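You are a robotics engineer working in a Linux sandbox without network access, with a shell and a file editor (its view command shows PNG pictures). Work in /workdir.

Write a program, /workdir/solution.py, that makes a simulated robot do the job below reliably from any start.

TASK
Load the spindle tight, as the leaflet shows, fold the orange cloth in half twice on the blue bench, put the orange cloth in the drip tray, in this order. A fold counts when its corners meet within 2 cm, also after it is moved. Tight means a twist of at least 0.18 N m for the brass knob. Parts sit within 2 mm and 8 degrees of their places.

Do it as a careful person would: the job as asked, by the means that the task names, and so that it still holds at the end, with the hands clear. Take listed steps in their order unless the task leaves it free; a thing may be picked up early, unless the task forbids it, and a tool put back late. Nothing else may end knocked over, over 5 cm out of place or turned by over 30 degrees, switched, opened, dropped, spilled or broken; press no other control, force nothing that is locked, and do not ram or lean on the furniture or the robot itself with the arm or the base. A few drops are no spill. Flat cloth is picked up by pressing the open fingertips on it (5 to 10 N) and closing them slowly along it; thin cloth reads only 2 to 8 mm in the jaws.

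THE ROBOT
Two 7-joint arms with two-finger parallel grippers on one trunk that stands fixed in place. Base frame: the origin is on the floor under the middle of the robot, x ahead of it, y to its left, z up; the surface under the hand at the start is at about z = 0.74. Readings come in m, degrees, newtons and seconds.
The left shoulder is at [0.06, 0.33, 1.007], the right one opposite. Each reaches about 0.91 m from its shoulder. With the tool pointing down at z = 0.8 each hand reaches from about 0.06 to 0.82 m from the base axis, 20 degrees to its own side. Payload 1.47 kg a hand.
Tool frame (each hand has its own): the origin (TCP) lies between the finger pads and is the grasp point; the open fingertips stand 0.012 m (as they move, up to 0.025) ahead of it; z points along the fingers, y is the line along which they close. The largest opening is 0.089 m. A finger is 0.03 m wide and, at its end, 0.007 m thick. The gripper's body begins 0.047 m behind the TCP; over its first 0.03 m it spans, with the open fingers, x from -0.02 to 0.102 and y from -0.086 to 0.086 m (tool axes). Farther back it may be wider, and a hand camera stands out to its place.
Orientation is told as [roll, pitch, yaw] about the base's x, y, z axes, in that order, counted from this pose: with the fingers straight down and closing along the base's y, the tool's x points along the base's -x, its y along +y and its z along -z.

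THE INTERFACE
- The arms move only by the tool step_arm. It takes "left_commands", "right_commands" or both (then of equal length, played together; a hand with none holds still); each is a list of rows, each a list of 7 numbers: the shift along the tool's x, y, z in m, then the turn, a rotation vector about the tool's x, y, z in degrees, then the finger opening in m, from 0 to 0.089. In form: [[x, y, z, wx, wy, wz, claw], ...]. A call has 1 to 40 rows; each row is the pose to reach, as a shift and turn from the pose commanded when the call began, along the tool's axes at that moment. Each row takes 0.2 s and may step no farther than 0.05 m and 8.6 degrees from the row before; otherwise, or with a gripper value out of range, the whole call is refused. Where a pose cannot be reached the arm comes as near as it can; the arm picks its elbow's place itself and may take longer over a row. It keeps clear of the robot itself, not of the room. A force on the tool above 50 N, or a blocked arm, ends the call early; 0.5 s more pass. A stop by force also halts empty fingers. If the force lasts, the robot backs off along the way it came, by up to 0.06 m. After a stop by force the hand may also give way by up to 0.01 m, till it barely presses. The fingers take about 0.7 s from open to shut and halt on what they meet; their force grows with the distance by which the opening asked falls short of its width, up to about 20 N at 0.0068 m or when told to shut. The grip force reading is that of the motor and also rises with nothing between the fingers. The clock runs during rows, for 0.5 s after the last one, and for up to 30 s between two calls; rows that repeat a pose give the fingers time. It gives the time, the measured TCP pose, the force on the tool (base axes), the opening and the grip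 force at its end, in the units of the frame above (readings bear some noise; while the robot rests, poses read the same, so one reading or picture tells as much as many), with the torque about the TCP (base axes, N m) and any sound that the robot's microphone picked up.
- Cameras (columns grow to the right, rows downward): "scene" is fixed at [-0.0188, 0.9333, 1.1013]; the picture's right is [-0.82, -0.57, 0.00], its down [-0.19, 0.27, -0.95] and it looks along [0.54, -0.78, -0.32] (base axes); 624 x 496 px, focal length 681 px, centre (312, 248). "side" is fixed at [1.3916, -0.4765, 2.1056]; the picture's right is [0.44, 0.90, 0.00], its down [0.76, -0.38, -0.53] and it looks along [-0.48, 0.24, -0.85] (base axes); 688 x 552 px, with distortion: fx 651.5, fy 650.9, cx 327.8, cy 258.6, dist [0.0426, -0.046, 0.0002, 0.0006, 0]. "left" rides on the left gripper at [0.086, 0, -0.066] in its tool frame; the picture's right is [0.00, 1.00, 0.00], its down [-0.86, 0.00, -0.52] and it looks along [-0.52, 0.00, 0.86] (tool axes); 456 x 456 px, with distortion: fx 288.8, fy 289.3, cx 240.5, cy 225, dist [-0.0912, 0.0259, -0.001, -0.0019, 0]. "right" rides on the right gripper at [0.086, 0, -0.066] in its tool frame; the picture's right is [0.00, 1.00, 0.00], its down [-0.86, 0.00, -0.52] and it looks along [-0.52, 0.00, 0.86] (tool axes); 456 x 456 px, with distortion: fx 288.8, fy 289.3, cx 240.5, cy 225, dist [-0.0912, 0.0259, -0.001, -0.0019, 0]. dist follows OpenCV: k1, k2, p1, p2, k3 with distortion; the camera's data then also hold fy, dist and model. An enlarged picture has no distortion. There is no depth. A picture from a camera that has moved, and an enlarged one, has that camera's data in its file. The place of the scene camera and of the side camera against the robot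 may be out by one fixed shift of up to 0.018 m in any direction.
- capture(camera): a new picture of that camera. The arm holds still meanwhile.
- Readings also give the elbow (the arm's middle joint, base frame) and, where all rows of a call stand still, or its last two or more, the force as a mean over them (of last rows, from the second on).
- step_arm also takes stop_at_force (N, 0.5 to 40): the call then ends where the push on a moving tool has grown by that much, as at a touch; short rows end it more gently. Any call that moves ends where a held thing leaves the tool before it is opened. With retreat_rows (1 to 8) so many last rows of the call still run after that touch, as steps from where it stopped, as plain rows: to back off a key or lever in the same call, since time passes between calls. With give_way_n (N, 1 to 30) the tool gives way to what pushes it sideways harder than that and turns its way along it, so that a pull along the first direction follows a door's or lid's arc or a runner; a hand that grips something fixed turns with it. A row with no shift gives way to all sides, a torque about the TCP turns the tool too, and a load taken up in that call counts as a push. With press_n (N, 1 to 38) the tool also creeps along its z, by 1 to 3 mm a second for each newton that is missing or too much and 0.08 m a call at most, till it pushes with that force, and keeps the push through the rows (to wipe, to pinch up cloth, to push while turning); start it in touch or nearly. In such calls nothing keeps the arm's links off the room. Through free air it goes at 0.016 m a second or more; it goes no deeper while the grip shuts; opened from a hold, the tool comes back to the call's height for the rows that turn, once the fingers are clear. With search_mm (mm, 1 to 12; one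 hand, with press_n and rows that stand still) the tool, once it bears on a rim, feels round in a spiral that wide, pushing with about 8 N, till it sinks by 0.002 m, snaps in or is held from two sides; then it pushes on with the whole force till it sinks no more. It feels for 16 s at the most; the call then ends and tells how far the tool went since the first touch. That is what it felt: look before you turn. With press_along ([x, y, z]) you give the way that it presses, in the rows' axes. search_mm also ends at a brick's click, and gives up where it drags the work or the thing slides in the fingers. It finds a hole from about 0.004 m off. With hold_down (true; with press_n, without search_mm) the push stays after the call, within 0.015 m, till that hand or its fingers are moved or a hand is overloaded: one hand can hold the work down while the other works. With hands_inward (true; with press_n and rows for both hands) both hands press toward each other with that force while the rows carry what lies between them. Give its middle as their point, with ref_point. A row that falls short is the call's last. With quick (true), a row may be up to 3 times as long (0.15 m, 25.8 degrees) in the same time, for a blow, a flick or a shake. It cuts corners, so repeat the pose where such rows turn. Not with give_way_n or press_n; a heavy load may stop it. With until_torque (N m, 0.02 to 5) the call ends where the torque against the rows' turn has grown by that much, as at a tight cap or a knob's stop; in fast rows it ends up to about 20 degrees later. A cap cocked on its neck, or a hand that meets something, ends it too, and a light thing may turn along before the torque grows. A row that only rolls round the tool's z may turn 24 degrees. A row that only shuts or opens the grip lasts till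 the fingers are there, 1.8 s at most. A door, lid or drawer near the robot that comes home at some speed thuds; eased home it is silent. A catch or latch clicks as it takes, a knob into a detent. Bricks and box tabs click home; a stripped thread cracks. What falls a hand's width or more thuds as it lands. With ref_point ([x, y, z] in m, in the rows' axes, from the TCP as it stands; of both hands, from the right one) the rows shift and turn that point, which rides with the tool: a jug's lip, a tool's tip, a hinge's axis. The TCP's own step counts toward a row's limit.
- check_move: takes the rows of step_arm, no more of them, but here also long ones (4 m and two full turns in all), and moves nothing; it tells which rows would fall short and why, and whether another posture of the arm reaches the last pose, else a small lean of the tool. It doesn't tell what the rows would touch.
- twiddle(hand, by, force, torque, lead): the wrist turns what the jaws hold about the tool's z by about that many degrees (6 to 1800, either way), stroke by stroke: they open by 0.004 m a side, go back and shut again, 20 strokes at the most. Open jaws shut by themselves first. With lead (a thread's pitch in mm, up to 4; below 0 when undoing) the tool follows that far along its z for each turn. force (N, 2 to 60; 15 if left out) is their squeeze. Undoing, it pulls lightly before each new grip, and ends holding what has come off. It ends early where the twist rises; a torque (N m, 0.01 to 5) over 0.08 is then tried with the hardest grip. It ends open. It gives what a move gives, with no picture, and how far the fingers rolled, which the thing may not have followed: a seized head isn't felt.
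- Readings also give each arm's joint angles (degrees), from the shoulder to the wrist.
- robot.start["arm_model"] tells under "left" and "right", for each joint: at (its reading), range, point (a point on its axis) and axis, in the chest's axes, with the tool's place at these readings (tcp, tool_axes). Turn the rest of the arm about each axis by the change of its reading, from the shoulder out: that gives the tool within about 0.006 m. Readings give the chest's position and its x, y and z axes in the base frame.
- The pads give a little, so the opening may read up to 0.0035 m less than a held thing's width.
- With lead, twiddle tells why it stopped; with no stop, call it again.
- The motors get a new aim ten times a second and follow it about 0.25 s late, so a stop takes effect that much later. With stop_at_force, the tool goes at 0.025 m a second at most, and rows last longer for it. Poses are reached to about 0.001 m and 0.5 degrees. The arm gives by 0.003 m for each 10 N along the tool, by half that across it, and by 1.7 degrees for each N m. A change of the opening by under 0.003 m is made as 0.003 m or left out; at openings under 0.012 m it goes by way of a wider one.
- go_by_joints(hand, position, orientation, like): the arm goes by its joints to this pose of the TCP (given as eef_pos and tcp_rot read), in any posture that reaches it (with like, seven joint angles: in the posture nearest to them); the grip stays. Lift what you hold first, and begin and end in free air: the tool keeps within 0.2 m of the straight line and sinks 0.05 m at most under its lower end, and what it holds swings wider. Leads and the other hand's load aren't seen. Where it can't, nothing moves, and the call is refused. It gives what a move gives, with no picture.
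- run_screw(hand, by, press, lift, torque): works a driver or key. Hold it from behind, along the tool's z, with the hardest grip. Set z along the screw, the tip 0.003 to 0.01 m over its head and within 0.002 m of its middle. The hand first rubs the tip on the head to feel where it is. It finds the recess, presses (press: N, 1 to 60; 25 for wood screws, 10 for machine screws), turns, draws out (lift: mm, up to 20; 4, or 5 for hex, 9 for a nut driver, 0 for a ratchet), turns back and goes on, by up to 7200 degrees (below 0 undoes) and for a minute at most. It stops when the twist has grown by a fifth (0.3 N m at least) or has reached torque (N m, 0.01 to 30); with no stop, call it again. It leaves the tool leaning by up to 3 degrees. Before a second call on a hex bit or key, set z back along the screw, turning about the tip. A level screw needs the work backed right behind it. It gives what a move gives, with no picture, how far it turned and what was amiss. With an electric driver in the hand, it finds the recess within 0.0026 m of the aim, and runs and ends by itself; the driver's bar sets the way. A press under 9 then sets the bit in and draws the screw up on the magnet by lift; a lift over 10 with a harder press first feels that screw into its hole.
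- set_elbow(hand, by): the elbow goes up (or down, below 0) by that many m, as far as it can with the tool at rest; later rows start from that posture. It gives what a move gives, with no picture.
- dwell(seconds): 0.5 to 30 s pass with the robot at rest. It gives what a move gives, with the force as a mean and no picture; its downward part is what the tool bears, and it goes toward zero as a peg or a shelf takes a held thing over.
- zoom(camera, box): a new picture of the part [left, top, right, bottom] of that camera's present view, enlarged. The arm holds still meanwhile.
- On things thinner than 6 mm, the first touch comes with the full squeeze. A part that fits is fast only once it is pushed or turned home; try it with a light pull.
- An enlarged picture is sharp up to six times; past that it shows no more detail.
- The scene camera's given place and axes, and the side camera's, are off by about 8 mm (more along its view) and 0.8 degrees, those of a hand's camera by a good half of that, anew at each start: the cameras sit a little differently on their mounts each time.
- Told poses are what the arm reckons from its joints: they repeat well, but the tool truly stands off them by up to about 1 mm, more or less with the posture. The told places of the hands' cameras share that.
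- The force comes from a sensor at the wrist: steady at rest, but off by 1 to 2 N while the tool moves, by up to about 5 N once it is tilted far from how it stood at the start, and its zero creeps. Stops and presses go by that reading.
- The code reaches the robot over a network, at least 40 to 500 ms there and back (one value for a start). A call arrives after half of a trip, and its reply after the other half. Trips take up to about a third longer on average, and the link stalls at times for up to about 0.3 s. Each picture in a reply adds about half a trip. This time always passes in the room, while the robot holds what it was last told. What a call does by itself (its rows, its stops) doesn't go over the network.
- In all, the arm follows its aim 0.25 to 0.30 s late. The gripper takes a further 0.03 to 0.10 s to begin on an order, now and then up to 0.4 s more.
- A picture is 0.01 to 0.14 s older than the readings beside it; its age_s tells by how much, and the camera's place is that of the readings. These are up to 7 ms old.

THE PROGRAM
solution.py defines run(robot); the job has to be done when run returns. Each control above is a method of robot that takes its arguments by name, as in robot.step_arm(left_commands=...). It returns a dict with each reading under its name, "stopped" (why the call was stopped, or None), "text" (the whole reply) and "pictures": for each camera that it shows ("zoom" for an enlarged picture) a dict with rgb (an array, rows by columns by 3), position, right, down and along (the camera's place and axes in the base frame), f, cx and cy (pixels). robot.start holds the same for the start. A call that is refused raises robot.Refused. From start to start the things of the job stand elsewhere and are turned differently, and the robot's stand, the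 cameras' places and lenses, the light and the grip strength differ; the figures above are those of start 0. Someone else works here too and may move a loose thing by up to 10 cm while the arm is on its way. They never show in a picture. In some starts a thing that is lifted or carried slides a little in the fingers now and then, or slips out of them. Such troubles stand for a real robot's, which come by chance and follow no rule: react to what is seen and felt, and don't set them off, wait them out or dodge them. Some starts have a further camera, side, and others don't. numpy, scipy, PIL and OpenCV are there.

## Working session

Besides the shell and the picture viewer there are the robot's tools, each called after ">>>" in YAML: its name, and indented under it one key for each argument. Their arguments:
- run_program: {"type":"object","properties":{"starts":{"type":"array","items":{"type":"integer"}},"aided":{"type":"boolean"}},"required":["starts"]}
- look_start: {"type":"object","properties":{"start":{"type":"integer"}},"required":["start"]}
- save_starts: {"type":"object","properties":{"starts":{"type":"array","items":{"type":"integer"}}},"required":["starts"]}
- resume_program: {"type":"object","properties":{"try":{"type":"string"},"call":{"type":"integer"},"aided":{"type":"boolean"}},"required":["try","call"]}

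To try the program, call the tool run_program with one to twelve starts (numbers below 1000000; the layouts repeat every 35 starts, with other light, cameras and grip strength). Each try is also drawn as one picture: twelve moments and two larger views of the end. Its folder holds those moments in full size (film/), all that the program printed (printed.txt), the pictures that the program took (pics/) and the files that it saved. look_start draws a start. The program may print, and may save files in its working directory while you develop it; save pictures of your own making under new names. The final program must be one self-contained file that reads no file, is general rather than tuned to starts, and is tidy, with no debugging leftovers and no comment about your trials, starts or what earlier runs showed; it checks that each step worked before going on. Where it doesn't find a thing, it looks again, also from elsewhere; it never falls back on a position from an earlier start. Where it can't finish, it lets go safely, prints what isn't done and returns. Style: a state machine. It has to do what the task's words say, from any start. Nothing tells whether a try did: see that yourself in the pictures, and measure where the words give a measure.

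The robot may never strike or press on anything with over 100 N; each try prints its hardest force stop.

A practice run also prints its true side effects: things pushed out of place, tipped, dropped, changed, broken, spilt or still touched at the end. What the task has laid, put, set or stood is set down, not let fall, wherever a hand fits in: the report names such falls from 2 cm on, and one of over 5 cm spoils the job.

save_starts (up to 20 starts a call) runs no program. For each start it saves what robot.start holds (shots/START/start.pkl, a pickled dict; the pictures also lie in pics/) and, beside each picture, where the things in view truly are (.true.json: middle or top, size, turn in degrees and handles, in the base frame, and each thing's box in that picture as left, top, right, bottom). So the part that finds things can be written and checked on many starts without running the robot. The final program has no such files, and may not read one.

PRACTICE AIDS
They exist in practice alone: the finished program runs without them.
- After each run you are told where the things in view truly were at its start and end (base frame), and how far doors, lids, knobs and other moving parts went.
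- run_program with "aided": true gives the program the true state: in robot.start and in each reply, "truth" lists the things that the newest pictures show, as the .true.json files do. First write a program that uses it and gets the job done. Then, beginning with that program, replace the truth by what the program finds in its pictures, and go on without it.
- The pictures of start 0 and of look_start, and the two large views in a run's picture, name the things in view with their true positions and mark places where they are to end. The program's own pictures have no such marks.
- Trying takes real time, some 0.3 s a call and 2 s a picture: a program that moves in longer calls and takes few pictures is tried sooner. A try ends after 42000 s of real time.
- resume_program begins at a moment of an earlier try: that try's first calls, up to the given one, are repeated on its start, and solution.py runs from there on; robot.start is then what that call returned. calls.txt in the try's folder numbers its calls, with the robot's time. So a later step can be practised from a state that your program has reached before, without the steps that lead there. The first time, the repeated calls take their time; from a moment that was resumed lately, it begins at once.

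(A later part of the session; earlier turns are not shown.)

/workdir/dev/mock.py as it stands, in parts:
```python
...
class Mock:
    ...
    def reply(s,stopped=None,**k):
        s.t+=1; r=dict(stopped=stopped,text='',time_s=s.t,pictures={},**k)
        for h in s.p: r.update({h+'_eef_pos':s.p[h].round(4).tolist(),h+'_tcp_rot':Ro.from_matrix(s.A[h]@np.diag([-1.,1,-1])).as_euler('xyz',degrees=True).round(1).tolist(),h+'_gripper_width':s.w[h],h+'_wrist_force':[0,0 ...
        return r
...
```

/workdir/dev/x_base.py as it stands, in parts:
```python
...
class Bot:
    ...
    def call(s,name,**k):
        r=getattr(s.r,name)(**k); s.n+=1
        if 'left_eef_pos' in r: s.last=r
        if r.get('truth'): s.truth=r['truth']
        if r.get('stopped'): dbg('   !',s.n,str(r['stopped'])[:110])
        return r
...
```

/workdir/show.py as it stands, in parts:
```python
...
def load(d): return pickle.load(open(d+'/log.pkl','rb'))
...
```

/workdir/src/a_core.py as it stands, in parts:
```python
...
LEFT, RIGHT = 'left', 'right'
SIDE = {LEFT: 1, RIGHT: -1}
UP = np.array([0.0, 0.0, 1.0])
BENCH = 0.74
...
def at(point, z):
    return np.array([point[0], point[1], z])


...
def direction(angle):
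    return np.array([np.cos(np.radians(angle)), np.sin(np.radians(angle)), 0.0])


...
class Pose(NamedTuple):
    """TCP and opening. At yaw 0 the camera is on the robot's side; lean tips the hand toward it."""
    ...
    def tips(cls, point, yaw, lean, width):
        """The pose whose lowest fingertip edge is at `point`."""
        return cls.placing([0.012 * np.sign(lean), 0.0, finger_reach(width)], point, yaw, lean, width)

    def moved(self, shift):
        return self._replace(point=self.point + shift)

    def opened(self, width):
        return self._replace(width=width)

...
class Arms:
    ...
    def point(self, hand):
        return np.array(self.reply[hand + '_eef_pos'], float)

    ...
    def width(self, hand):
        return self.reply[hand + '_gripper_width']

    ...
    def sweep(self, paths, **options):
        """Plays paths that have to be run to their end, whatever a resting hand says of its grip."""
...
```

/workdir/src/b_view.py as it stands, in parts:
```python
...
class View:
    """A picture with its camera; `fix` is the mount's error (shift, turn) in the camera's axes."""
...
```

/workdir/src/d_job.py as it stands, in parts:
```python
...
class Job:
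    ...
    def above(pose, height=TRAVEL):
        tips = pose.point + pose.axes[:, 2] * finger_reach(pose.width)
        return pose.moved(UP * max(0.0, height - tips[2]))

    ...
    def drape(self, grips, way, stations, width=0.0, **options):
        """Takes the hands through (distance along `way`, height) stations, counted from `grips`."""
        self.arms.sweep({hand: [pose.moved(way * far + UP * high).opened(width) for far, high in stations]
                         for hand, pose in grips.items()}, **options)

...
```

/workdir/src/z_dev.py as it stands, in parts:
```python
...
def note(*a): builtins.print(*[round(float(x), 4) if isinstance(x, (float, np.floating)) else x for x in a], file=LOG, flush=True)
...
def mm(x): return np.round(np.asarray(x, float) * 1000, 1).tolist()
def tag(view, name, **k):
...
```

>>> run_program:
  starts: [19,17,28,33,32,0,1,36,9,35,7,20]
  aided: true

```text
start 19: the program ran to its end; ended at 48 s after 23 calls; force stops 0; side effects: none; picture: runs/096_start19/film.png
truly, at the start (base frame, m): dipping spindle middle [0.552, 0.344, 0.795], turned -31.0 degrees; white spacer middle [0.428, 0.45, 0.747], turned -173.0 degrees; large stator middle [0.554, 0.221, 0.75], turned 4.0 degrees; white spacer middle [0.427, 0.33, 0.747], turned 79.0 degrees; medium stator middle [0.512, 0.14, 0.748], turned 178.0 degrees; white spacer middle [0.399, 0.29, 0.747], turned 179.0 degrees; small stator middle [0.394, 0.194, 0.747], turned -18.0 degrees; brass knob middle [0.39, 0.139, 0.751], turned 68.0 degrees; orange cloth middle [0.556, -0.073, 0.741], its own corners [[0.41, 0.074, 0.741], [0.405, -0.215, 0.741], [0.703, -0.22, 0.741], [0.704, 0.064, 0.741]], 100% lying open; blue bench top [0.65, -0.05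, 0.74], turned -90.0 degrees; drip tray top [0.507, -0.403, 0.744], turned -87.0 degrees
truly, at the end (base frame, m): dipping spindle middle [0.552, 0.344, 0.795], turned -31.0 degrees; white spacer middle [0.428, 0.45, 0.747], turned -173.0 degrees; large stator middle [0.554, 0.221, 0.75], turned 4.0 degrees; white spacer middle [0.427, 0.33, 0.747], turned 79.0 degrees; medium stator middle [0.512, 0.14, 0.748], turned 178.0 degrees; white spacer middle [0.399, 0.29, 0.747], turned 179.0 degrees; small stator middle [0.394, 0.194, 0.747], turned -18.0 degrees; brass knob middle [0.39, 0.139, 0.751], turned 68.0 degrees; orange cloth middle [0.487, -0.067, 0.742], its own corners [[0.555, 0.081, 0.741], [0.555, -0.215, 0.741], [0.558, -0.214, 0.742], [0.555, 0.075, 0.743]], 50% lying open; blue bench top [0.65, -0.05, 0.74], turned -90.0 degrees; drip tray top [0.507, -0.403, 0.744], turned -87.0 degrees; drip tray middle [0.507, -0.403, 0.75], turned -87.0 degrees

start 17: the program ran to its end; ended at 78 s after 34 calls; force stops 0; side effects: none; picture: runs/096_start17/film.png
truly, at the start (base frame, m): dipping spindle middle [0.519, 0.294, 0.795], turned -88.0 degrees; white spacer middle [0.462, 0.075, 0.747], turned -61.0 degrees; large stator middle [0.433, 0.187, 0.75], turned 111.0 degrees; white spacer middle [0.454, 0.119, 0.747], turned -148.0 degrees; medium stator middle [0.579, 0.168, 0.748], turned 136.0 degrees; white spacer middle [0.569, 0.079, 0.747], turned 19.0 degrees; small stator middle [0.368, 0.433, 0.747], turned -110.0 degrees; brass knob middle [0.64, 0.361, 0.751], turned 78.0 degrees; orange cloth middle [0.551, -0.1, 0.741], its own corners [[0.393, 0.034, 0.741], [0.412, -0.254, 0.741], [0.709, -0.235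, 0.741], [0.688, 0.048, 0.741]], 100% lying open; blue bench top [0.65, -0.1, 0.74], turned -90.0 degrees; drip tray top [0.479, -0.386, 0.744], turned -85.0 degrees; drip tray middle [0.479, -0.386, 0.75], turned -85.0 degrees
truly, at the end (base frame, m): dipping spindle middle [0.519, 0.294, 0.795], turned -88.0 degrees; white spacer middle [0.462, 0.075, 0.747], turned -61.0 degrees; large stator middle [0.433, 0.187, 0.75], turned 111.0 degrees; white spacer middle [0.454, 0.119, 0.747], turned -148.0 degrees; medium stator middle [0.579, 0.168, 0.748], turned 136.0 degrees; white spacer middle [0.569, 0.079, 0.747], turned 19.0 degrees; small stator middle [0.368, 0.433, 0.747], turned -110.0 degrees; brass knob middle [0.64, 0.361, 0.751], turned 78.0 degrees; orange cloth middle [0.477, -0.103, 0.742], its own corners [[0.533, 0.051, 0.741], [0.553, -0.247, 0.741], [0.557, -0.247, 0.743], [0.535, 0.044, 0.742]], 52% lying open; blue bench top [0.65, -0.1, 0.74], turned -90.0 degrees; drip tray top [0.479, -0.386, 0.744], turned -85.0 degrees; drip tray middle [0.479, -0.386, 0.75], turned -85.0 degrees

start 28: the program ran to its end; ended at 42 s after 23 calls; force stops 0; side effects: none; picture: runs/096_start28/film.png
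truly, at the start (base frame, m): dipping spindle middle [0.468, 0.16, 0.795], turned -137.0 degrees; white spacer middle [0.455, 0.373, 0.747], turned -92.0 degrees; large stator middle [0.364, 0.342, 0.75], turned -133.0 degrees; white spacer middle [0.391, 0.241, 0.747], turned 40.0 degrees; medium stator middle [0.563, 0.316, 0.748], turned -68.0 degrees; white spacer middle [0.253, 0.128, 0.747], turned 50.0 degrees; small stator middle [0.566, 0.452, 0.747], turned -155.0 degrees; brass knob middle [0.27, 0.24, 0.751], turned -23.0 degrees; orange cloth middle [0.426, -0.094, 0.741], its own corners [[0.264, 0.036, 0.741], [0.291, -0.251, 0.741], [0.588, -0.224, 0.741], [0.558, 0.058, 0.741]], 100% lying open; blue bench top [0.55, -0.05, 0.74], turned -90.0 degrees; drip tray top [0.461, -0.418, 0.744], turned -124.0 degrees; leaflet middle [0.719, 0.277, 0.873], turned -87.0 degrees; drip tray middle [0.461, -0.418, 0.75], turned -124.0 degrees
truly, at the end (base frame, m): dipping spindle middle [0.468, 0.16, 0.795], turned -137.0 degrees; white spacer middle [0.455, 0.373, 0.747], turned -92.0 degrees; large stator middle [0.364, 0.342, 0.75], turned -133.0 degrees; white spacer middle [0.391, 0.241, 0.747], turned 40.0 degrees; medium stator middle [0.563, 0.316, 0.748], turned -68.0 degrees; white spacer middle [0.253, 0.128, 0.747], turned 50.0 degrees; small stator middle [0.566, 0.452, 0.747], turned -155.0 degrees; brass knob middle [0.27, 0.24, 0.751], turned -23.0 degrees; orange cloth middle [0.454, -0.09, 0.742], its own corners [[0.506, 0.065, 0.741], [0.536, -0.23, 0.741], [0.539, -0.229, 0.742], [0.509, 0.058, 0.742]], 51% lying open; blue bench top [0.55, -0.05, 0.74], turned -90.0 degrees; drip tray top [0.461, -0.418, 0.744], turned -124.0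 degrees; drip tray middle [0.461, -0.418, 0.75], turned -124.0 degrees; leaflet middle [0.719, 0.277, 0.873], turned -87.0 degrees

start 33: the program ran to its end; ended at 41 s after 23 calls; force stops 0; side effects: none; picture: runs/096_start33/film.png
truly, at the start (base frame, m): dipping spindle middle [0.535, 0.353, 0.795], turned 107.0 degrees; white spacer middle [0.399, 0.38, 0.747], turned 149.0 degrees; large stator middle [0.541, 0.251, 0.75], turned 124.0 degrees; white spacer middle [0.258, 0.32, 0.747], turned -22.0 degrees; medium stator middle [0.312, 0.308, 0.748], turned -92.0 degrees; white spacer middle [0.563, 0.179, 0.747], turned -107.0 degrees; small stator middle [0.31, 0.148, 0.747], turned 68.0 degrees; brass knob middle [0.372, 0.291, 0.751], turned 34.0 degrees; orange cloth middle [0.443, -0.077, 0.741], its own corners [[0.295, 0.069, 0.741], [0.293, -0.22, 0.741], [0.591, -0.222, 0.741], [0.59, 0.062, 0.741]], 98% lying open; blue bench top [0.55, -0.05, 0.74], turned -90.0 degrees; drip tray top [0.387, -0.427, 0.744], turned -94.0 degrees; leaflet middle [0.73, 0.255, 0.873], turned -93.0 degrees
truly, at the end (base frame, m): dipping spindle middle [0.535, 0.353, 0.795], turned 107.0 degrees; white spacer middle [0.399, 0.38, 0.747], turned 149.0 degrees; large stator middle [0.541, 0.251, 0.75], turned 124.0 degrees; white spacer middle [0.258, 0.32, 0.747], turned -22.0 degrees; medium stator middle [0.312, 0.308, 0.748], turned -92.0 degrees; white spacer middle [0.563, 0.179, 0.747], turned -107.0 degrees; small stator middle [0.31, 0.148, 0.747], turned 68.0 degrees; brass knob middle [0.372, 0.291, 0.751], turned 34.0 degrees; orange cloth middle [0.475, -0.075, 0.742], its own corners [[0.543, 0.074, 0.741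], [0.54, -0.224, 0.741], [0.544, -0.223, 0.742], [0.545, 0.067, 0.742]], 53% lying open; blue bench top [0.55, -0.05, 0.74], turned -90.0 degrees; drip tray top [0.387, -0.427, 0.744], turned -94.0 degrees; drip tray middle [0.387, -0.427, 0.75], turned -94.0 degrees; leaflet middle [0.73, 0.255, 0.873], turned -93.0 degrees

start 32: the program ran to its end; ended at 50 s after 23 calls; force stops 0; side effects: none; picture: runs/096_start32/film.png
truly, at the start (base frame, m): dipping spindle middle [0.373, 0.216, 0.795], turned 7.0 degrees; white spacer middle [0.304, 0.118, 0.747], turned -155.0 degrees; large stator middle [0.526, 0.44, 0.75], turned -35.0 degrees; white spacer middle [0.288, 0.338, 0.747], turned 34.0 degrees; medium stator middle [0.284, 0.259, 0.748], turned -158.0 degrees; white spacer middle [0.568, 0.188, 0.747], turned -165.0 degrees; small stator middle [0.451, 0.44, 0.747], turned 159.0 degrees; brass knob middle [0.438, 0.366, 0.751], turned 122.0 degrees; orange cloth middle [0.464, -0.065, 0.741], its own corners [[0.33, 0.093, 0.741], [0.302, -0.194, 0.741], [0.598, -0.223, 0.741], [0.623, 0.06, 0.741]], 100% lying open; blue bench top [0.55, -0.05, 0.74], turned -90.0 degrees; drip tray top [0.406, -0.406, 0.744], turned -108.0 degrees; leaflet middle [0.75, 0.203, 0.873], turned -82.0 degrees
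truly, at the end (base frame, m): dipping spindle middle [0.373, 0.216, 0.795], turned 7.0 degrees; white spacer middle [0.304, 0.118, 0.747], turned -155.0 degrees; large stator middle [0.526, 0.44, 0.75], turned -35.0 degrees; white spacer middle [0.288, 0.338, 0.747], turned 34.0 degrees; medium stator middle [0.284, 0.259, 0.748], turned -158.0 degrees; white spacer middle [0.568, 0.188, 0.747], turned -165.0 degrees; small stator middle [0.451, 0.44, 0.747], turned 159.0 degrees; brass knob middle [0.438, 0.366, 0.751], turned 122.0 degrees; orange cloth middle [0.464, -0.064, 0.741], its own corners [[0.547, 0.077, 0.741], [0.513, -0.22, 0.741], [0.515, -0.219, 0.742], [0.548, 0.07, 0.742]], 52% lying open; blue bench top [0.55, -0.05, 0.74], turned -90.0 degrees; drip tray top [0.406, -0.406, 0.744], turned -108.0 degrees; drip tray middle [0.406, -0.406, 0.75], turned -108.0 degrees; leaflet middle [0.75, 0.203, 0.873], turned -82.0 degrees

start 0: the program ran to its end; ended at 43 s after 23 calls; force stops 0; side effects: none; picture: runs/096_start0/film.png
truly, at the start (base frame, m): dipping spindle middle [0.558, 0.13, 0.795], turned -176.0 degrees; white spacer middle [0.641, 0.12, 0.747], turned -160.0 degrees; large stator middle [0.415, 0.253, 0.75], turned 59.0 degrees; white spacer middle [0.626, 0.206, 0.747], turned 55.0 degrees; medium stator middle [0.47, 0.134, 0.748], turned 82.0 degrees; white spacer middle [0.566, 0.404, 0.747], turned -103.0 degrees; small stator middle [0.426, 0.331, 0.747], turned -12.0 degrees; brass knob middle [0.355, 0.401, 0.751], turned -77.0 degrees; orange cloth middle [0.455, -0.135, 0.741], its own corners [[0.314, 0.017, 0.741], [0.299, -0.271, 0.741], [0.596, -0.287, 0.741], [0.608, -0.003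, 0.741]], 100% lying open; blue bench top [0.6, -0.1, 0.74], turned -90.0 degrees; drip tray top [0.495, -0.453, 0.744], turned -82.0 degrees; leaflet middle [0.816, 0.261, 0.873], turned -89.0 degrees; drip tray middle [0.495, -0.453, 0.75], turned -82.0 degrees
truly, at the end (base frame, m): dipping spindle middle [0.558, 0.13, 0.795], turned -176.0 degrees; white spacer middle [0.641, 0.12, 0.747], turned -160.0 degrees; large stator middle [0.415, 0.253, 0.75], turned 59.0 degrees; white spacer middle [0.626, 0.206, 0.747], turned 55.0 degrees; medium stator middle [0.47, 0.134, 0.748], turned 82.0 degrees; white spacer middle [0.566, 0.404, 0.747], turned -103.0 degrees; small stator middle [0.426, 0.331, 0.747], turned -12.0 degrees; brass knob middle [0.355, 0.401, 0.751], turned -77.0 degrees; orange cloth middle [0.478, -0.135, 0.742], its own corners [[0.552, 0.012, 0.741], [0.54, -0.285, 0.741], [0.542, -0.286, 0.743], [0.553, 0.003, 0.743]], 52% lying open; blue bench top [0.6, -0.1, 0.74], turned -90.0 degrees; drip tray top [0.495, -0.453, 0.744], turned -82.0 degrees; drip tray middle [0.495, -0.453, 0.75], turned -82.0 degrees

start 1: the program ran to its end; ended at 54 s after 25 calls; force stops 0; side effects: none; picture: runs/096_start1/film.png
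truly, at the start (base frame, m): dipping spindle middle [0.522, 0.353, 0.795], turned 2.0 degrees; white spacer middle [0.336, 0.17, 0.747], turned -94.0 degrees; large stator middle [0.546, 0.117, 0.75], turned 91.0 degrees; white spacer middle [0.568, 0.232, 0.747], turned -135.0 degrees; medium stator middle [0.338, 0.302, 0.748], turned 107.0 degrees; white spacer middle [0.568, 0.186, 0.747], turned 140.0 degrees; small stator middle [0.482, 0.198, 0.747], turned -11.0 degrees; brass knob middle [0.38, 0.07, 0.751], turned -130.0 degrees; orange cloth middle [0.428, -0.146, 0.741], its own corners [[0.296, 0.014, 0.741], [0.265, -0.273, 0.741], [0.561, -0.305, 0.741], [0.588, -0.023, 0.741]], 100% lying open; blue bench top [0.55, -0.1, 0.74], turned -90.0 degrees; drip tray top [0.444, -0.431, 0.744], turned -88.0 degrees; drip tray middle [0.444, -0.431, 0.75], turned -88.0 degrees
truly, at the end (base frame, m): dipping spindle middle [0.522, 0.353, 0.795], turned 2.0 degrees; white spacer middle [0.336, 0.17, 0.747], turned -94.0 degrees; large stator middle [0.546, 0.117, 0.75], turned 91.0 degrees; white spacer middle [0.568, 0.232, 0.747], turned -135.0 degrees; medium stator middle [0.338, 0.302, 0.748], turned 107.0 degrees; white spacer middle [0.568, 0.186, 0.747], turned 140.0 degrees; small stator middle [0.482, 0.198, 0.747], turned -11.0 degrees; brass knob middle [0.38, 0.07, 0.751], turned -130.0 degrees; orange cloth middle [0.461, -0.148, 0.742], its own corners [[0.543, -0.007, 0.741], [0.513, -0.302, 0.741], [0.514, -0.302, 0.743], [0.544, -0.014, 0.743]], 52% lying open; blue bench top [0.55, -0.1, 0.74], turned -90.0 degrees; drip tray top [0.444, -0.431, 0.744], turned -88.0 degrees; drip tray middle [0.444, -0.431, 0.75], turned -88.0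 degrees; leaflet middle [0.757, 0.189, 0.873], turned -96.0 degrees

start 36: the program ran to its end; ended at 42 s after 23 calls; force stops 0; side effects: none; picture: runs/096_start36/film.png
truly, at the start (base frame, m): dipping spindle middle [0.522, 0.353, 0.795], turned 2.0 degrees; white spacer middle [0.336, 0.17, 0.747], turned -94.0 degrees; large stator middle [0.546, 0.117, 0.75], turned 91.0 degrees; white spacer middle [0.568, 0.232, 0.747], turned -135.0 degrees; medium stator middle [0.338, 0.302, 0.748], turned 107.0 degrees; white spacer middle [0.568, 0.186, 0.747], turned 140.0 degrees; small stator middle [0.482, 0.198, 0.747], turned -11.0 degrees; brass knob middle [0.38, 0.07, 0.751], turned -130.0 degrees; orange cloth middle [0.428, -0.146, 0.741], its own corners [[0.296, 0.014, 0.741], [0.265, -0.273, 0.741], [0.561, -0.305, 0.741], [0.588, -0.023, 0.741]], 100% lying open; blue bench top [0.55, -0.1, 0.74], turned -90.0 degrees; drip tray top [0.444, -0.431, 0.744], turned -88.0 degrees; drip tray middle [0.444, -0.431, 0.75], turned -88.0 degrees; leaflet middle [0.757, 0.189, 0.873], turned -96.0 degrees
truly, at the end (base frame, m): dipping spindle middle [0.522, 0.353, 0.795], turned 2.0 degrees; white spacer middle [0.336, 0.17, 0.747], turned -94.0 degrees; large stator middle [0.546, 0.117, 0.75], turned 91.0 degrees; white spacer middle [0.568, 0.232, 0.747], turned -135.0 degrees; medium stator middle [0.338, 0.302, 0.748], turned 107.0 degrees; white spacer middle [0.568, 0.186, 0.747], turned 140.0 degrees; small stator middle [0.482, 0.198, 0.747], turned -11.0 degrees; brass knob middle [0.38, 0.07, 0.751], turned -130.0 degrees; orange cloth middle [0.452, -0.142, 0.741], its own corners [[0.532, 0.002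, 0.741], [0.507, -0.295, 0.741], [0.507, -0.296, 0.743], [0.532, -0.006, 0.743]], 51% lying open; blue bench top [0.55, -0.1, 0.74], turned -90.0 degrees; drip tray top [0.444, -0.431, 0.744], turned -88.0 degrees; drip tray middle [0.444, -0.431, 0.75], turned -88.0 degrees; leaflet middle [0.757, 0.189, 0.873], turned -96.0 degrees

start 9: the program ran to its end; ended at 42 s after 23 calls; force stops 0; side effects: none; picture: runs/096_start9/film.png
truly, at the start (base frame, m): dipping spindle middle [0.57, 0.218, 0.795], turned 51.0 degrees; white spacer middle [0.45, 0.308, 0.747], turned -107.0 degrees; large stator middle [0.606, 0.063, 0.75], turned 178.0 degrees; white spacer middle [0.272, 0.135, 0.747], turned 5.0 degrees; medium stator middle [0.525, 0.111, 0.748], turned -61.0 degrees; white spacer middle [0.394, 0.151, 0.747], turned -33.0 degrees; small stator middle [0.293, 0.409, 0.747], turned -172.0 degrees; brass knob middle [0.436, 0.223, 0.751], turned -91.0 degrees; orange cloth middle [0.445, -0.127, 0.741], its own corners [[0.322, 0.04, 0.741], [0.275, -0.245, 0.741], [0.568, -0.294, 0.741], [0.612, -0.014, 0.741]], 100% lying open; blue bench top [0.55, -0.1, 0.74], turned -90.0 degrees; drip tray top [0.415, -0.487, 0.744], turned -55.0 degrees; leaflet middle [0.756, 0.149, 0.873], turned -93.0 degrees; drip tray middle [0.415, -0.487, 0.75], turned -55.0 degrees
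truly, at the end (base frame, m): dipping spindle middle [0.57, 0.218, 0.795], turned 51.0 degrees; white spacer middle [0.45, 0.308, 0.747], turned -107.0 degrees; large stator middle [0.606, 0.063, 0.75], turned 178.0 degrees; white spacer middle [0.272, 0.135, 0.747], turned 5.0 degrees; medium stator middle [0.525, 0.111, 0.748], turned -61.0 degrees; white spacer middle [0.394, 0.151, 0.747], turned -33.0 degrees; small stator middle [0.293, 0.409, 0.747], turned -172.0 degrees; brass knob middle [0.436, 0.223, 0.751], turned -91.0 degrees; orange cloth middle [0.47, -0.13, 0.741], its own corners [[0.558, 0.008, 0.741], [0.515, -0.287, 0.741], [0.517, -0.287, 0.743], [0.558, 0.001, 0.743]], 52% lying open; blue bench top [0.55, -0.1, 0.74], turned -90.0 degrees; drip tray top [0.415, -0.487, 0.744], turned -55.0 degrees; drip tray middle [0.415, -0.487, 0.75], turned -55.0 degrees; leaflet middle [0.756, 0.149, 0.873], turned -93.0 degrees

start 35: the program ran to its end; ended at 71 s after 35 calls; force stops 0; side effects: none; picture: runs/096_start35/film.png
truly, at the start (base frame, m): dipping spindle middle [0.558, 0.13, 0.795], turned -176.0 degrees; white spacer middle [0.641, 0.12, 0.747], turned -160.0 degrees; large stator middle [0.415, 0.253, 0.75], turned 59.0 degrees; white spacer middle [0.626, 0.206, 0.747], turned 55.0 degrees; medium stator middle [0.47, 0.134, 0.748], turned 82.0 degrees; white spacer middle [0.566, 0.404, 0.747], turned -103.0 degrees; small stator middle [0.426, 0.331, 0.747], turned -12.0 degrees; brass knob middle [0.355, 0.401, 0.751], turned -77.0 degrees; orange cloth middle [0.455, -0.135, 0.741], its own corners [[0.314, 0.017, 0.741], [0.299, -0.271, 0.741], [0.596, -0.287, 0.741], [0.608, -0.003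, 0.741]], 100% lying open; blue bench top [0.6, -0.1, 0.74], turned -90.0 degrees; drip tray top [0.495, -0.453, 0.744], turned -82.0 degrees; leaflet middle [0.816, 0.261, 0.873], turned -89.0 degrees; drip tray middle [0.495, -0.453, 0.75], turned -82.0 degrees
truly, at the end (base frame, m): dipping spindle middle [0.558, 0.13, 0.795], turned -176.0 degrees; white spacer middle [0.641, 0.12, 0.747], turned -160.0 degrees; large stator middle [0.415, 0.253, 0.75], turned 59.0 degrees; white spacer middle [0.626, 0.206, 0.747], turned 55.0 degrees; medium stator middle [0.47, 0.134, 0.748], turned 82.0 degrees; white spacer middle [0.566, 0.404, 0.747], turned -103.0 degrees; small stator middle [0.426, 0.331, 0.747], turned -12.0 degrees; brass knob middle [0.355, 0.401, 0.751], turned -77.0 degrees; orange cloth middle [0.431, -0.125, 0.743], its own corners [[0.453, 0.037, 0.741], [0.492, -0.258, 0.741], [0.514, -0.278, 0.741], [0.521, 0.009, 0.741]], 55% lying open; blue bench top [0.6, -0.1, 0.74], turned -90.0 degrees; drip tray top [0.495, -0.453, 0.744], turned -82.0 degrees; drip tray middle [0.495, -0.453, 0.75], turned -82.0 degrees

start 7: the program ran to its end; ended at 48 s after 22 calls; force stops 0; side effects: none; picture: runs/096_start7/film.png
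truly, at the start (base frame, m): dipping spindle middle [0.499, 0.163, 0.795], turned -7.0 degrees; white spacer middle [0.421, 0.426, 0.747], turned -90.0 degrees; large stator middle [0.613, 0.157, 0.75], turned -47.0 degrees; white spacer middle [0.367, 0.436, 0.747], turned -107.0 degrees; medium stator middle [0.432, 0.353, 0.748], turned 52.0 degrees; white spacer middle [0.553, 0.239, 0.747], turned -25.0 degrees; small stator middle [0.504, 0.276, 0.747], turned -84.0 degrees; brass knob middle [0.339, 0.141, 0.751], turned -92.0 degrees; orange cloth middle [0.542, -0.066, 0.741], its own corners [[0.383, 0.067, 0.741], [0.404, -0.221, 0.741], [0.701, -0.199, 0.741], [0.677, 0.083, 0.741]], 100% lying open; blue bench top [0.65, -0.05, 0.74], turned -90.0 degrees; drip tray top [0.496, -0.378, 0.744], turned -91.0 degrees; drip tray middle [0.496, -0.378, 0.75], turned -91.0 degrees; leaflet middle [0.818, 0.284, 0.873], turned -86.0 degrees
truly, at the end (base frame, m): dipping spindle middle [0.499, 0.163, 0.795], turned -7.0 degrees; white spacer middle [0.421, 0.426, 0.747], turned -90.0 degrees; large stator middle [0.613, 0.157, 0.75], turned -47.0 degrees; white spacer middle [0.367, 0.436, 0.747], turned -107.0 degrees; medium stator middle [0.432, 0.353, 0.748], turned 52.0 degrees; white spacer middle [0.553, 0.239, 0.747], turned -25.0 degrees; small stator middle [0.504, 0.276, 0.747], turned -84.0 degrees; brass knob middle [0.339, 0.141, 0.751], turned -92.0 degrees; orange cloth middle [0.471, -0.068, 0.742], its own corners [[0.523, 0.087, 0.741], [0.552, -0.21, 0.741], [0.555, -0.209, 0.742], [0.525, 0.081, 0.743]], 52% lying open; blue bench top [0.65, -0.05, 0.74], turned -90.0 degrees; drip tray top [0.496, -0.378, 0.744], turned -91.0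 degrees; drip tray middle [0.496, -0.378, 0.75], turned -91.0 degrees

start 20: the program ran to its end; ended at 44 s after 23 calls; force stops 0; side effects: none; picture: runs/096_start20/film.png
truly, at the start (base frame, m): dipping spindle middle [0.682, 0.153, 0.795], turned -80.0 degrees; white spacer middle [0.337, 0.172, 0.747], turned -120.0 degrees; large stator middle [0.591, 0.235, 0.75], turned 23.0 degrees; white spacer middle [0.541, 0.46, 0.747], turned 130.0 degrees; medium stator middle [0.485, 0.159, 0.748], turned -96.0 degrees; white spacer middle [0.401, 0.308, 0.747], turned 27.0 degrees; small stator middle [0.488, 0.284, 0.747], turned 22.0 degrees; brass knob middle [0.416, 0.426, 0.751], turned -52.0 degrees; orange cloth middle [0.504, -0.062, 0.741], its own corners [[0.331, 0.053, 0.741], [0.385, -0.231, 0.741], [0.677, -0.176, 0.741], [0.622, 0.102, 0.741]], 100% lying open; blue bench top [0.65, -0.05, 0.74], turned -90.0 degrees; drip tray top [0.613, -0.353, 0.744], turned -77.0 degrees; drip tray middle [0.613, -0.353, 0.75], turned -77.0 degrees
truly, at the end (base frame, m): dipping spindle middle [0.682, 0.153, 0.795], turned -80.0 degrees; white spacer middle [0.337, 0.172, 0.747], turned -120.0 degrees; large stator middle [0.591, 0.235, 0.75], turned 23.0 degrees; white spacer middle [0.541, 0.46, 0.747], turned 130.0 degrees; medium stator middle [0.485, 0.159, 0.748], turned -96.0 degrees; white spacer middle [0.401, 0.308, 0.747], turned 27.0 degrees; small stator middle [0.488, 0.284, 0.747], turned 22.0 degrees; brass knob middle [0.416, 0.426, 0.751], turned -52.0 degrees; orange cloth middle [0.468, -0.069, 0.742], its own corners [[0.503, 0.092, 0.741], [0.564, -0.2, 0.741], [0.565, -0.2, 0.743], [0.506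, 0.085, 0.743]], 52% lying open; blue bench top [0.65, -0.05, 0.74], turned -90.0 degrees; drip tray top [0.613, -0.353, 0.744], turned -77.0 degrees; drip tray middle [0.613, -0.353, 0.75], turned -77.0 degrees
```

```bash
cd /workdir; grep "^I \|rror\|Trouble" runs/096_*/dbg.txt | sed 's/runs.09._start\([0-9]*\).dbg.txt:\(.*\)/\2 @\1/' | sort
```

```text
I li=14,ri=14,off=-3 | w [2.5, 2.5] hem [[22, 23, 18, 20]] laid [(-2, 7), (-1, 0)] @20
I li=19,ri=19 | w [2.3, 2.3] hem [[21, 23, 20, 20]] laid [(-2, 6), (-3, -1)] @7
I li=21 | w [2.5, 2.5] hem [[62, 23, 21, 18], [62, 22, 21, 19], [20, 20, 20, 17]] laid [(-2, 7), (-4, 0)] @17
I li=21,ri=21 | w [2.3, 2.3] hem [[20, 22, 19, 20]] laid [(0, 6), (-3, -1)] @19
I li=21,ri=21 | w [2.4, 2.4] hem [[61, 21, 23, 22], [60, 21, 23, 22], [60, 20, 23, 20]] laid [(-70, 24), (-23, 19)] @35
I li=21,ri=21,air=12 | w [2.9, 2.3] hem [[21, 23, 19, 20]] laid [(-2, 7), (-1, 0)] @1
I li=21,ri=21,pull=0 | w [2.4, 2.4] hem [[20, 21, 19, 19]] laid [(-1, 7), (-2, 0)] @9
I li=21,ri=21,w=50 | w [2.3, 2.3] hem [[20, 21, 19, 22]] laid [(-1, 8), (0, 1)] @36
I off=-3 | w [2.8, 2.3] hem [[21, 22, 19, 20]] laid [(-2, 7), (-3, -1)] @28
I off=-6 | w [2.6, 2.6] hem [[21, 23, 18, 19]] laid [(-2, 7), (-2, -1)] @32
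I off=3 | w [2.9, 2.5] hem [[22, 23, 18, 18]] laid [(-2, 7), (-4, -1)] @33
I off=6 | w [2.4, 3.1] hem [[19, 22, 17, 18]] laid [(-2, 9), (-2, 1)] @0
```

```bash
cd /workdir && python3 - <<'E'
import cv2, numpy as np, pickle
rows=[]
for s in (17,35,19):
    L=pickle.load(open(f'/workdir/runs/096_start{s}/log.pkl','rb'))
    L=[e for e in L if e['cam']=='left' and e.get('tag')]+[e for e in L if e['cam']=='scene'][:2]
    r=[]
    for e in L:
        im=cv2.imdecode(e['png'],1)[...,::-1]
        if e['cam']=='scene':
            p=e['pic']; c=np.array(e['read']['left_eef_pos'])-[0,0,0.04]-p['position']
            u=int(p['cx']+p['f']*(c@p['right'])/(c@p['along'])); v=int(p['cy']+p['f']*(c@p['down'])/(c@p['along']))
            im=np.pad(im,((70,70),(70,70),(0,0)))[v:v+140,u:u+140]
        im=cv2.resize(im,(380,380),interpolation=cv2.INTER_CUBIC); cv2.putText(im,f"{s} {e.get('tag')}",(5,20),0,0.6,(0,255,255),2); r.append(im)
    rows.append(np.hstack(r[:4]))
cv2.imwrite('/tmp/m.png',np.vstack(rows))
E
```

```text
(no output)
```

View /tmp/m.png

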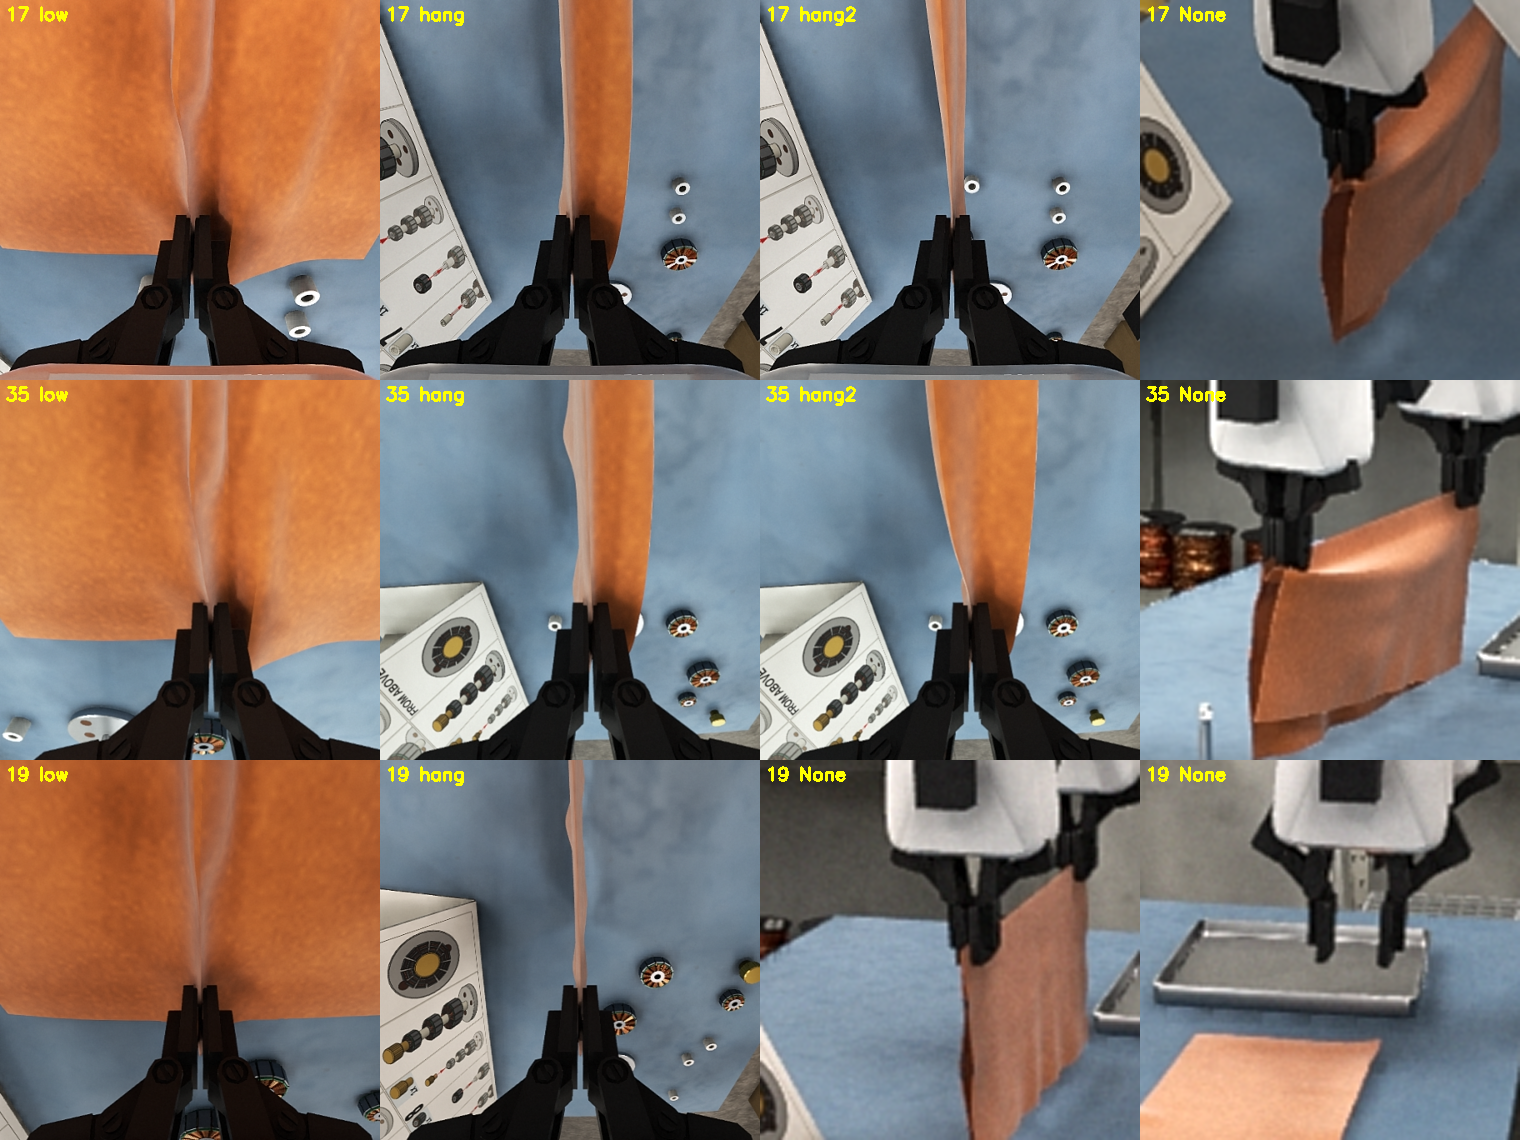

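```bash
cd /workdir && sed -n 226,250p runs/088_start370/calls.txt | tr '\n' ';'; cat > src/s_res7.py <<'E'
def corners_(job):
    for cam in ('scene', 'right', 'left'):
        T = [t for t in job.arms.call('capture', camera=cam)['truth'] if t['name'] == 'orange cloth']
        if T: return np.array(T[0]['own_corners'])
def START(job):
    arms = job.arms; r = lambda x: round(1000 * x)
    yaw = (arms.reply['left_tcp_rot'][2] + arms.reply['right_tcp_rot'][2]) / 2; ahead, left = direction(yaw), direction(yaw + 90); way = -ahead
    for h in SIDE: arms.aim[h] = arms.aim[h].opened(0.0)
    note([(arms.point(h), arms.width(h), arms.reply[h + '_tcp_rot']) for h in SIDE])
    def pics(name):
        for h in SIDE: tag(View(arms.call('capture', camera=h)['pictures'][h], job.eyes.fix[h]), name)
    crease = np.clip((arms.point(LEFT) + arms.point(RIGHT))[0] / 2 - 0.41, 0.03, 0.13)
    grips = {h: Pose.tips(at(arms.point(h), BENCH), arms.aim[h].yaw, 0.0, 0.04).moved(way * crease + left * SIDE[h] * 0.003) for h in SIDE}
    pics('low')
    job.drape(grips, way, [(-crease, 0.04)], step=0.02, hold=1); pics('mid')
    job.drape(grips, way, [(-crease, 0.153)], step=0.02)
    job.drape(grips, way, [(-0.178, 0.155)], step=0.02, hold=2)
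    H = [r(z - BENCH) for z in corners_(job)[[0, 3, 1, 2], 2]]; pics('hang')
    job.drape(grips, way, [(-0.158, 0.132), (-0.104, 0.117), (-0.044, 0.057), (0.0, 0.005)], step=0.012)
    job.drape(grips, way, [(0.01, 0.005), (0.03, 0.008)], width=0.02, ramp=3)
    arms.sweep({hand: [job.above(arms.aim[hand].opened(0.03))] for hand in grips})
    L = corners_(job)
    note('hem', H, 'laid', [(r((L[lo] - L[up]) @ ahead), r((L[lo] - L[up]) @ left)) for lo, up in ((0, 3), (1, 2))])
E
./bld a_core b_view c_vision d_job z_dev s_res7
```

```text
226 451.8 s zoom;227 456.6 s step_arm;228 456.7 s capture;229 459.5 s step_arm;230 463.3 s step_arm;231 464.9 s step_arm;232 465.8 s step_arm;233 465.9 s capture;234 467.5 s step_arm;235 468.4 s step_arm;236 468.5 s capture;237 469.8 s step_arm;238 471.8 s step_arm;239 475.1 s step_arm;240 476.3 s step_arm;241 478.3 s step_arm;242 480.2 s step_arm;243 485.2 s step_arm;244 486.9 s step_arm;245 488.5 s step_arm;246 492.4 s step_arm;247 495.1 s step_arm;248 495.2 s capture;249 500.0 s step_arm;250 503.8 s step_arm;
```

>>> resume_program:
  try: "088_start413"
  call: 264
  aided: true

```text
start 413: the program ran to its end; ended at 589 s after 14 calls; force stops 0; side effects: none; picture: runs/097_start413/film.png
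truly, at the start (base frame, m): dipping spindle middle [0.468, 0.16, 0.795], turned -137.0 degrees; white spacer middle [0.455, 0.373, 0.747], turned -92.0 degrees; large stator middle [0.364, 0.342, 0.75], turned -133.0 degrees; white spacer middle [0.392, 0.241, 0.747], turned 40.0 degrees; medium stator middle [0.563, 0.316, 0.748], turned -68.0 degrees; white spacer middle [0.253, 0.128, 0.747], turned 50.0 degrees; small stator middle [0.566, 0.452, 0.747], turned -155.0 degrees; brass knob middle [0.27, 0.24, 0.751], turned -23.0 degrees; orange cloth middle [0.426, -0.094, 0.741], its own corners [[0.264, 0.036, 0.741], [0.291, -0.252, 0.741], [0.588, -0.224, 0.741], [0.558, 0.058, 0.741]], 100% lying open; blue bench top [0.55, -0.05, 0.74], turned -90.0 degrees; drip tray top [0.461, -0.418, 0.744], turned -124.0 degrees; leaflet middle [0.719, 0.276, 0.873], turned -87.0 degrees; drip tray middle [0.461, -0.418, 0.75], turned -124.0 degrees
truly, at the end (base frame, m): dipping spindle middle [0.47, 0.162, 0.795], turned -137.0 degrees; white spacer middle [0.47, 0.162, 0.789], turned -92.0 degrees; large stator middle [0.47, 0.162, 0.772], turned -132.0 degrees; white spacer middle [0.47, 0.162, 0.755], turned 39.0 degrees; medium stator middle [0.47, 0.162, 0.804], turned -69.0 degrees; white spacer middle [0.47, 0.162, 0.82], turned 50.0 degrees; small stator middle [0.47, 0.162, 0.834], turned -176.0 degrees; brass knob middle [0.47, 0.162, 0.853], turned -110.0 degrees; orange cloth middle [0.441, -0.102, 0.742], its own corners [[0.507, 0.042, 0.741], [0.475, -0.239, 0.741], [0.518, -0.246, 0.741], [0.508, 0.045, 0.743]], 51% lying open; blue bench top [0.55, -0.05, 0.74], turned -90.0 degrees; drip tray top [0.461, -0.418, 0.744], turned -124.0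 degrees; drip tray middle [0.461, -0.418, 0.75], turned -124.0 degrees; leaflet middle [0.719, 0.276, 0.873], turned -87.0 degrees
```

>>> resume_program:
  try: "088_start370"
  call: 240
  aided: true

```text
start 370: the program ran to its end; ended at 490 s after 14 calls; force stops 0; side effects: none; picture: runs/098_start370/film.png
truly, at the start (base frame, m): dipping spindle middle [0.682, 0.153, 0.795], turned -80.0 degrees; white spacer middle [0.337, 0.172, 0.747], turned -120.0 degrees; large stator middle [0.591, 0.235, 0.75], turned 23.0 degrees; white spacer middle [0.541, 0.46, 0.747], turned 130.0 degrees; medium stator middle [0.485, 0.159, 0.748], turned -96.0 degrees; white spacer middle [0.401, 0.308, 0.747], turned 27.0 degrees; small stator middle [0.488, 0.284, 0.747], turned 22.0 degrees; brass knob middle [0.416, 0.426, 0.751], turned -52.0 degrees; orange cloth middle [0.504, -0.062, 0.741], its own corners [[0.331, 0.053, 0.741], [0.385, -0.231, 0.741], [0.677, -0.176, 0.741], [0.622, 0.102, 0.741]], 100% lying open; blue bench top [0.65, -0.05, 0.74], turned -90.0 degrees; drip tray top [0.613, -0.353, 0.744], turned -77.0 degrees; drip tray middle [0.613, -0.353, 0.75], turned -77.0 degrees
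truly, at the end (base frame, m): dipping spindle middle [0.691, 0.156, 0.795], turned -79.0 degrees; white spacer middle [0.692, 0.156, 0.82], turned -114.0 degrees; large stator middle [0.691, 0.156, 0.772], turned 25.0 degrees; white spacer middle [0.691, 0.156, 0.789], turned 129.0 degrees; medium stator middle [0.691, 0.156, 0.804], turned -95.0 degrees; white spacer middle [0.691, 0.156, 0.755], turned 108.0 degrees; small stator middle [0.692, 0.156, 0.834], turned 34.0 degrees; brass knob middle [0.691, 0.156, 0.853], turned -99.0 degrees; orange cloth middle [0.46, -0.065, 0.742], its own corners [[0.48, 0.098, 0.741], [0.565, -0.188, 0.741], [0.568, -0.189, 0.743], [0.487, 0.091, 0.743]], 51% lying open; blue bench top [0.65, -0.05, 0.74], turned -90.0 degrees; drip tray top [0.613, -0.353, 0.744], turned -77.0 degrees; drip tray middle [0.613, -0.353, 0.75], turned -77.0 degrees
```

```bash
cd /workdir; cat runs/097_start413/dbg.txt runs/098_start370/dbg.txt | cut -c1-250; python3 - <<'E'
import cv2, numpy as np, pickle
rows=[]
for s in ('097_start413','098_start370'):
    L=pickle.load(open(f'/workdir/runs/{s}/log.pkl','rb'))
    r=[]
    for cam in ('left','right'):
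      for e in L:
        if e['cam']!=cam or not e.get('tag'): continue
        im=cv2.imdecode(e['png'],1)[...,::-1]
        im=cv2.resize(im,(280,280),interpolation=cv2.INTER_AREA); cv2.putText(im,f"{s[-3:]} {cam} {e.get('tag')}",(5,20),0,0.6,(0,255,255),2); r.append(im)
    rows.append(np.hstack(r[:6]))
cv2.imwrite('/tmp/m.png',np.vstack(rows))
E
```

```text
[(array([0.4107, 0.0368, 0.7815]), 0.0024, [-0.2, 0.1, 94.8]), (array([ 0.4358, -0.2278,  0.781 ]), 0.0024, [-0.2, -0.1, -85.1])]
hem [20, 21, 38, 26] laid [(-1, -3), (-42, 11)]
seats [] spot errs [0.0, 0.0] time 588.7 pics 8
[(array([0.476 , 0.0661, 0.7795]), 0.0026, [0.1, 0.0, 100.8]), (array([ 0.5288, -0.1941,  0.7805]), 0.0032, [0.4, -0.1, -79.1])]
hem [27, 29, 19, 19] laid [(-6, 8), (-3, 2)]
seats [] spot errs [0.0, 0.0] time 489.9 pics 8
```

View /tmp/m.png

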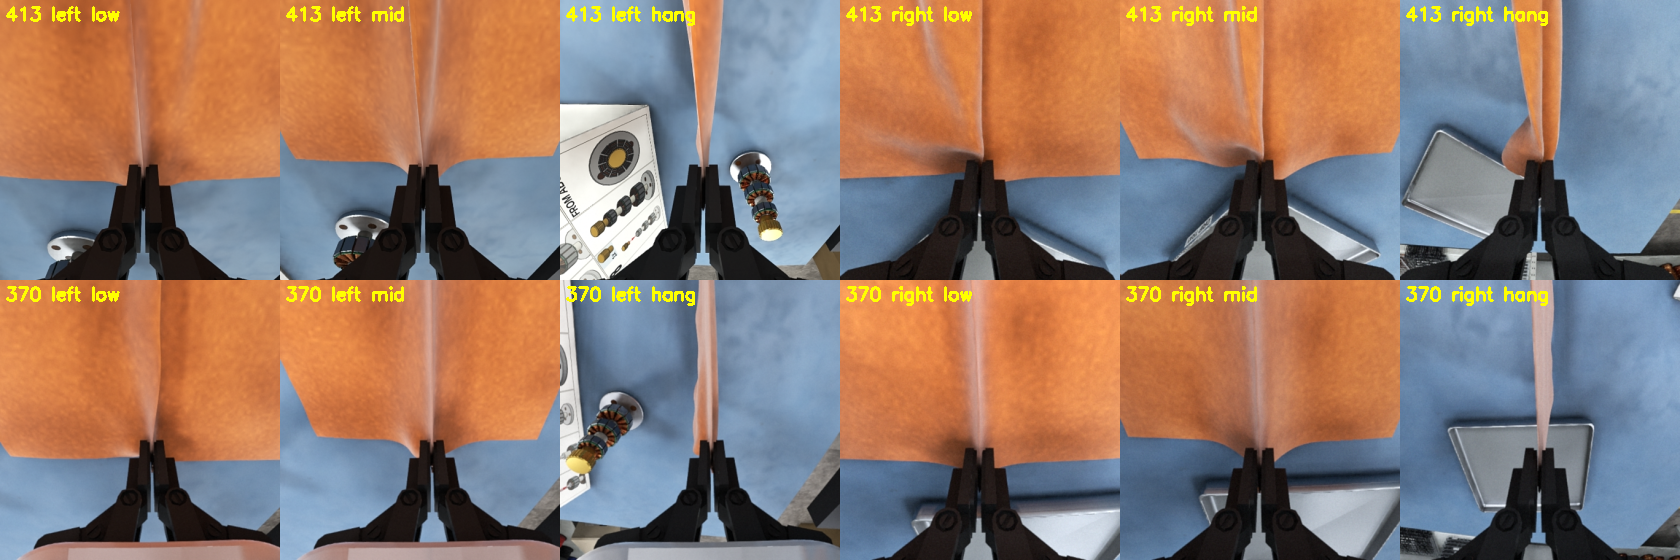

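```bash
cd /workdir && grep fix runs/089_start370/dbg.txt; cat > src/s_res8.py <<'E'
def corners_(job):
    for cam in ('scene', 'right', 'left'):
        T = [t for t in job.arms.call('capture', camera=cam)['truth'] if t['name'] == 'orange cloth']
        if T: return np.array(T[0]['own_corners'])
def START(job):
    arms = job.arms; r = lambda x: round(1000 * x)
    note([(arms.point(h), arms.width(h), arms.reply[h + '_grip_force'], arms.reply[h + '_tcp_rot']) for h in SIDE])
    near = max(SIDE, key=lambda h: arms.aim[h].lean); yaw = arms.aim[near].yaw; ahead, left = direction(yaw), direction(yaw + 90); way = -left
    for h in SIDE: arms.aim[h] = arms.aim[h].opened(0.0)
    def pics(name):
        for h in SIDE: tag(View(arms.call('capture', camera=h)['pictures'][h], job.eyes.fix[h]), name)
        C = corners_(job) - arms.point([h for h in SIDE if h != near][0]); note(name, mm(C @ ahead), mm(C @ left), mm(C[:, 2]), mm([arms.width(h) for h in SIDE]))
    grips = {h: arms.aim[h].moved(-UP * 0.016) for h in SIDE}
    pics('low')
    job.drape(grips, way, [(0.0, 0.02)], step=0.02, hold=3); pics('mid')
    job.drape(grips, way, [(0.0, 0.157)], step=0.02)
    job.drape(grips, way, [(-0.14, 0.157)], step=0.02, hold=3); pics('hang')
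    job.drape(grips, way, [(-0.12, 0.132), (-0.066, 0.117), (-0.006, 0.057), (0.035, 0.012)], step=0.012)
    job.drape(grips, way, [(0.035, 0.012)], width=0.022, hold=1)
    job.drape(grips, way, [(0.065, 0.022), (0.065, 0.13)], width=0.022, step=0.015, hold=1); pics('end')
E
./bld a_core b_view c_vision d_job z_dev s_res8
```

```text
fix [-2.4, -1.1, -10.8] [-0.06 -0.05  0.35]
```

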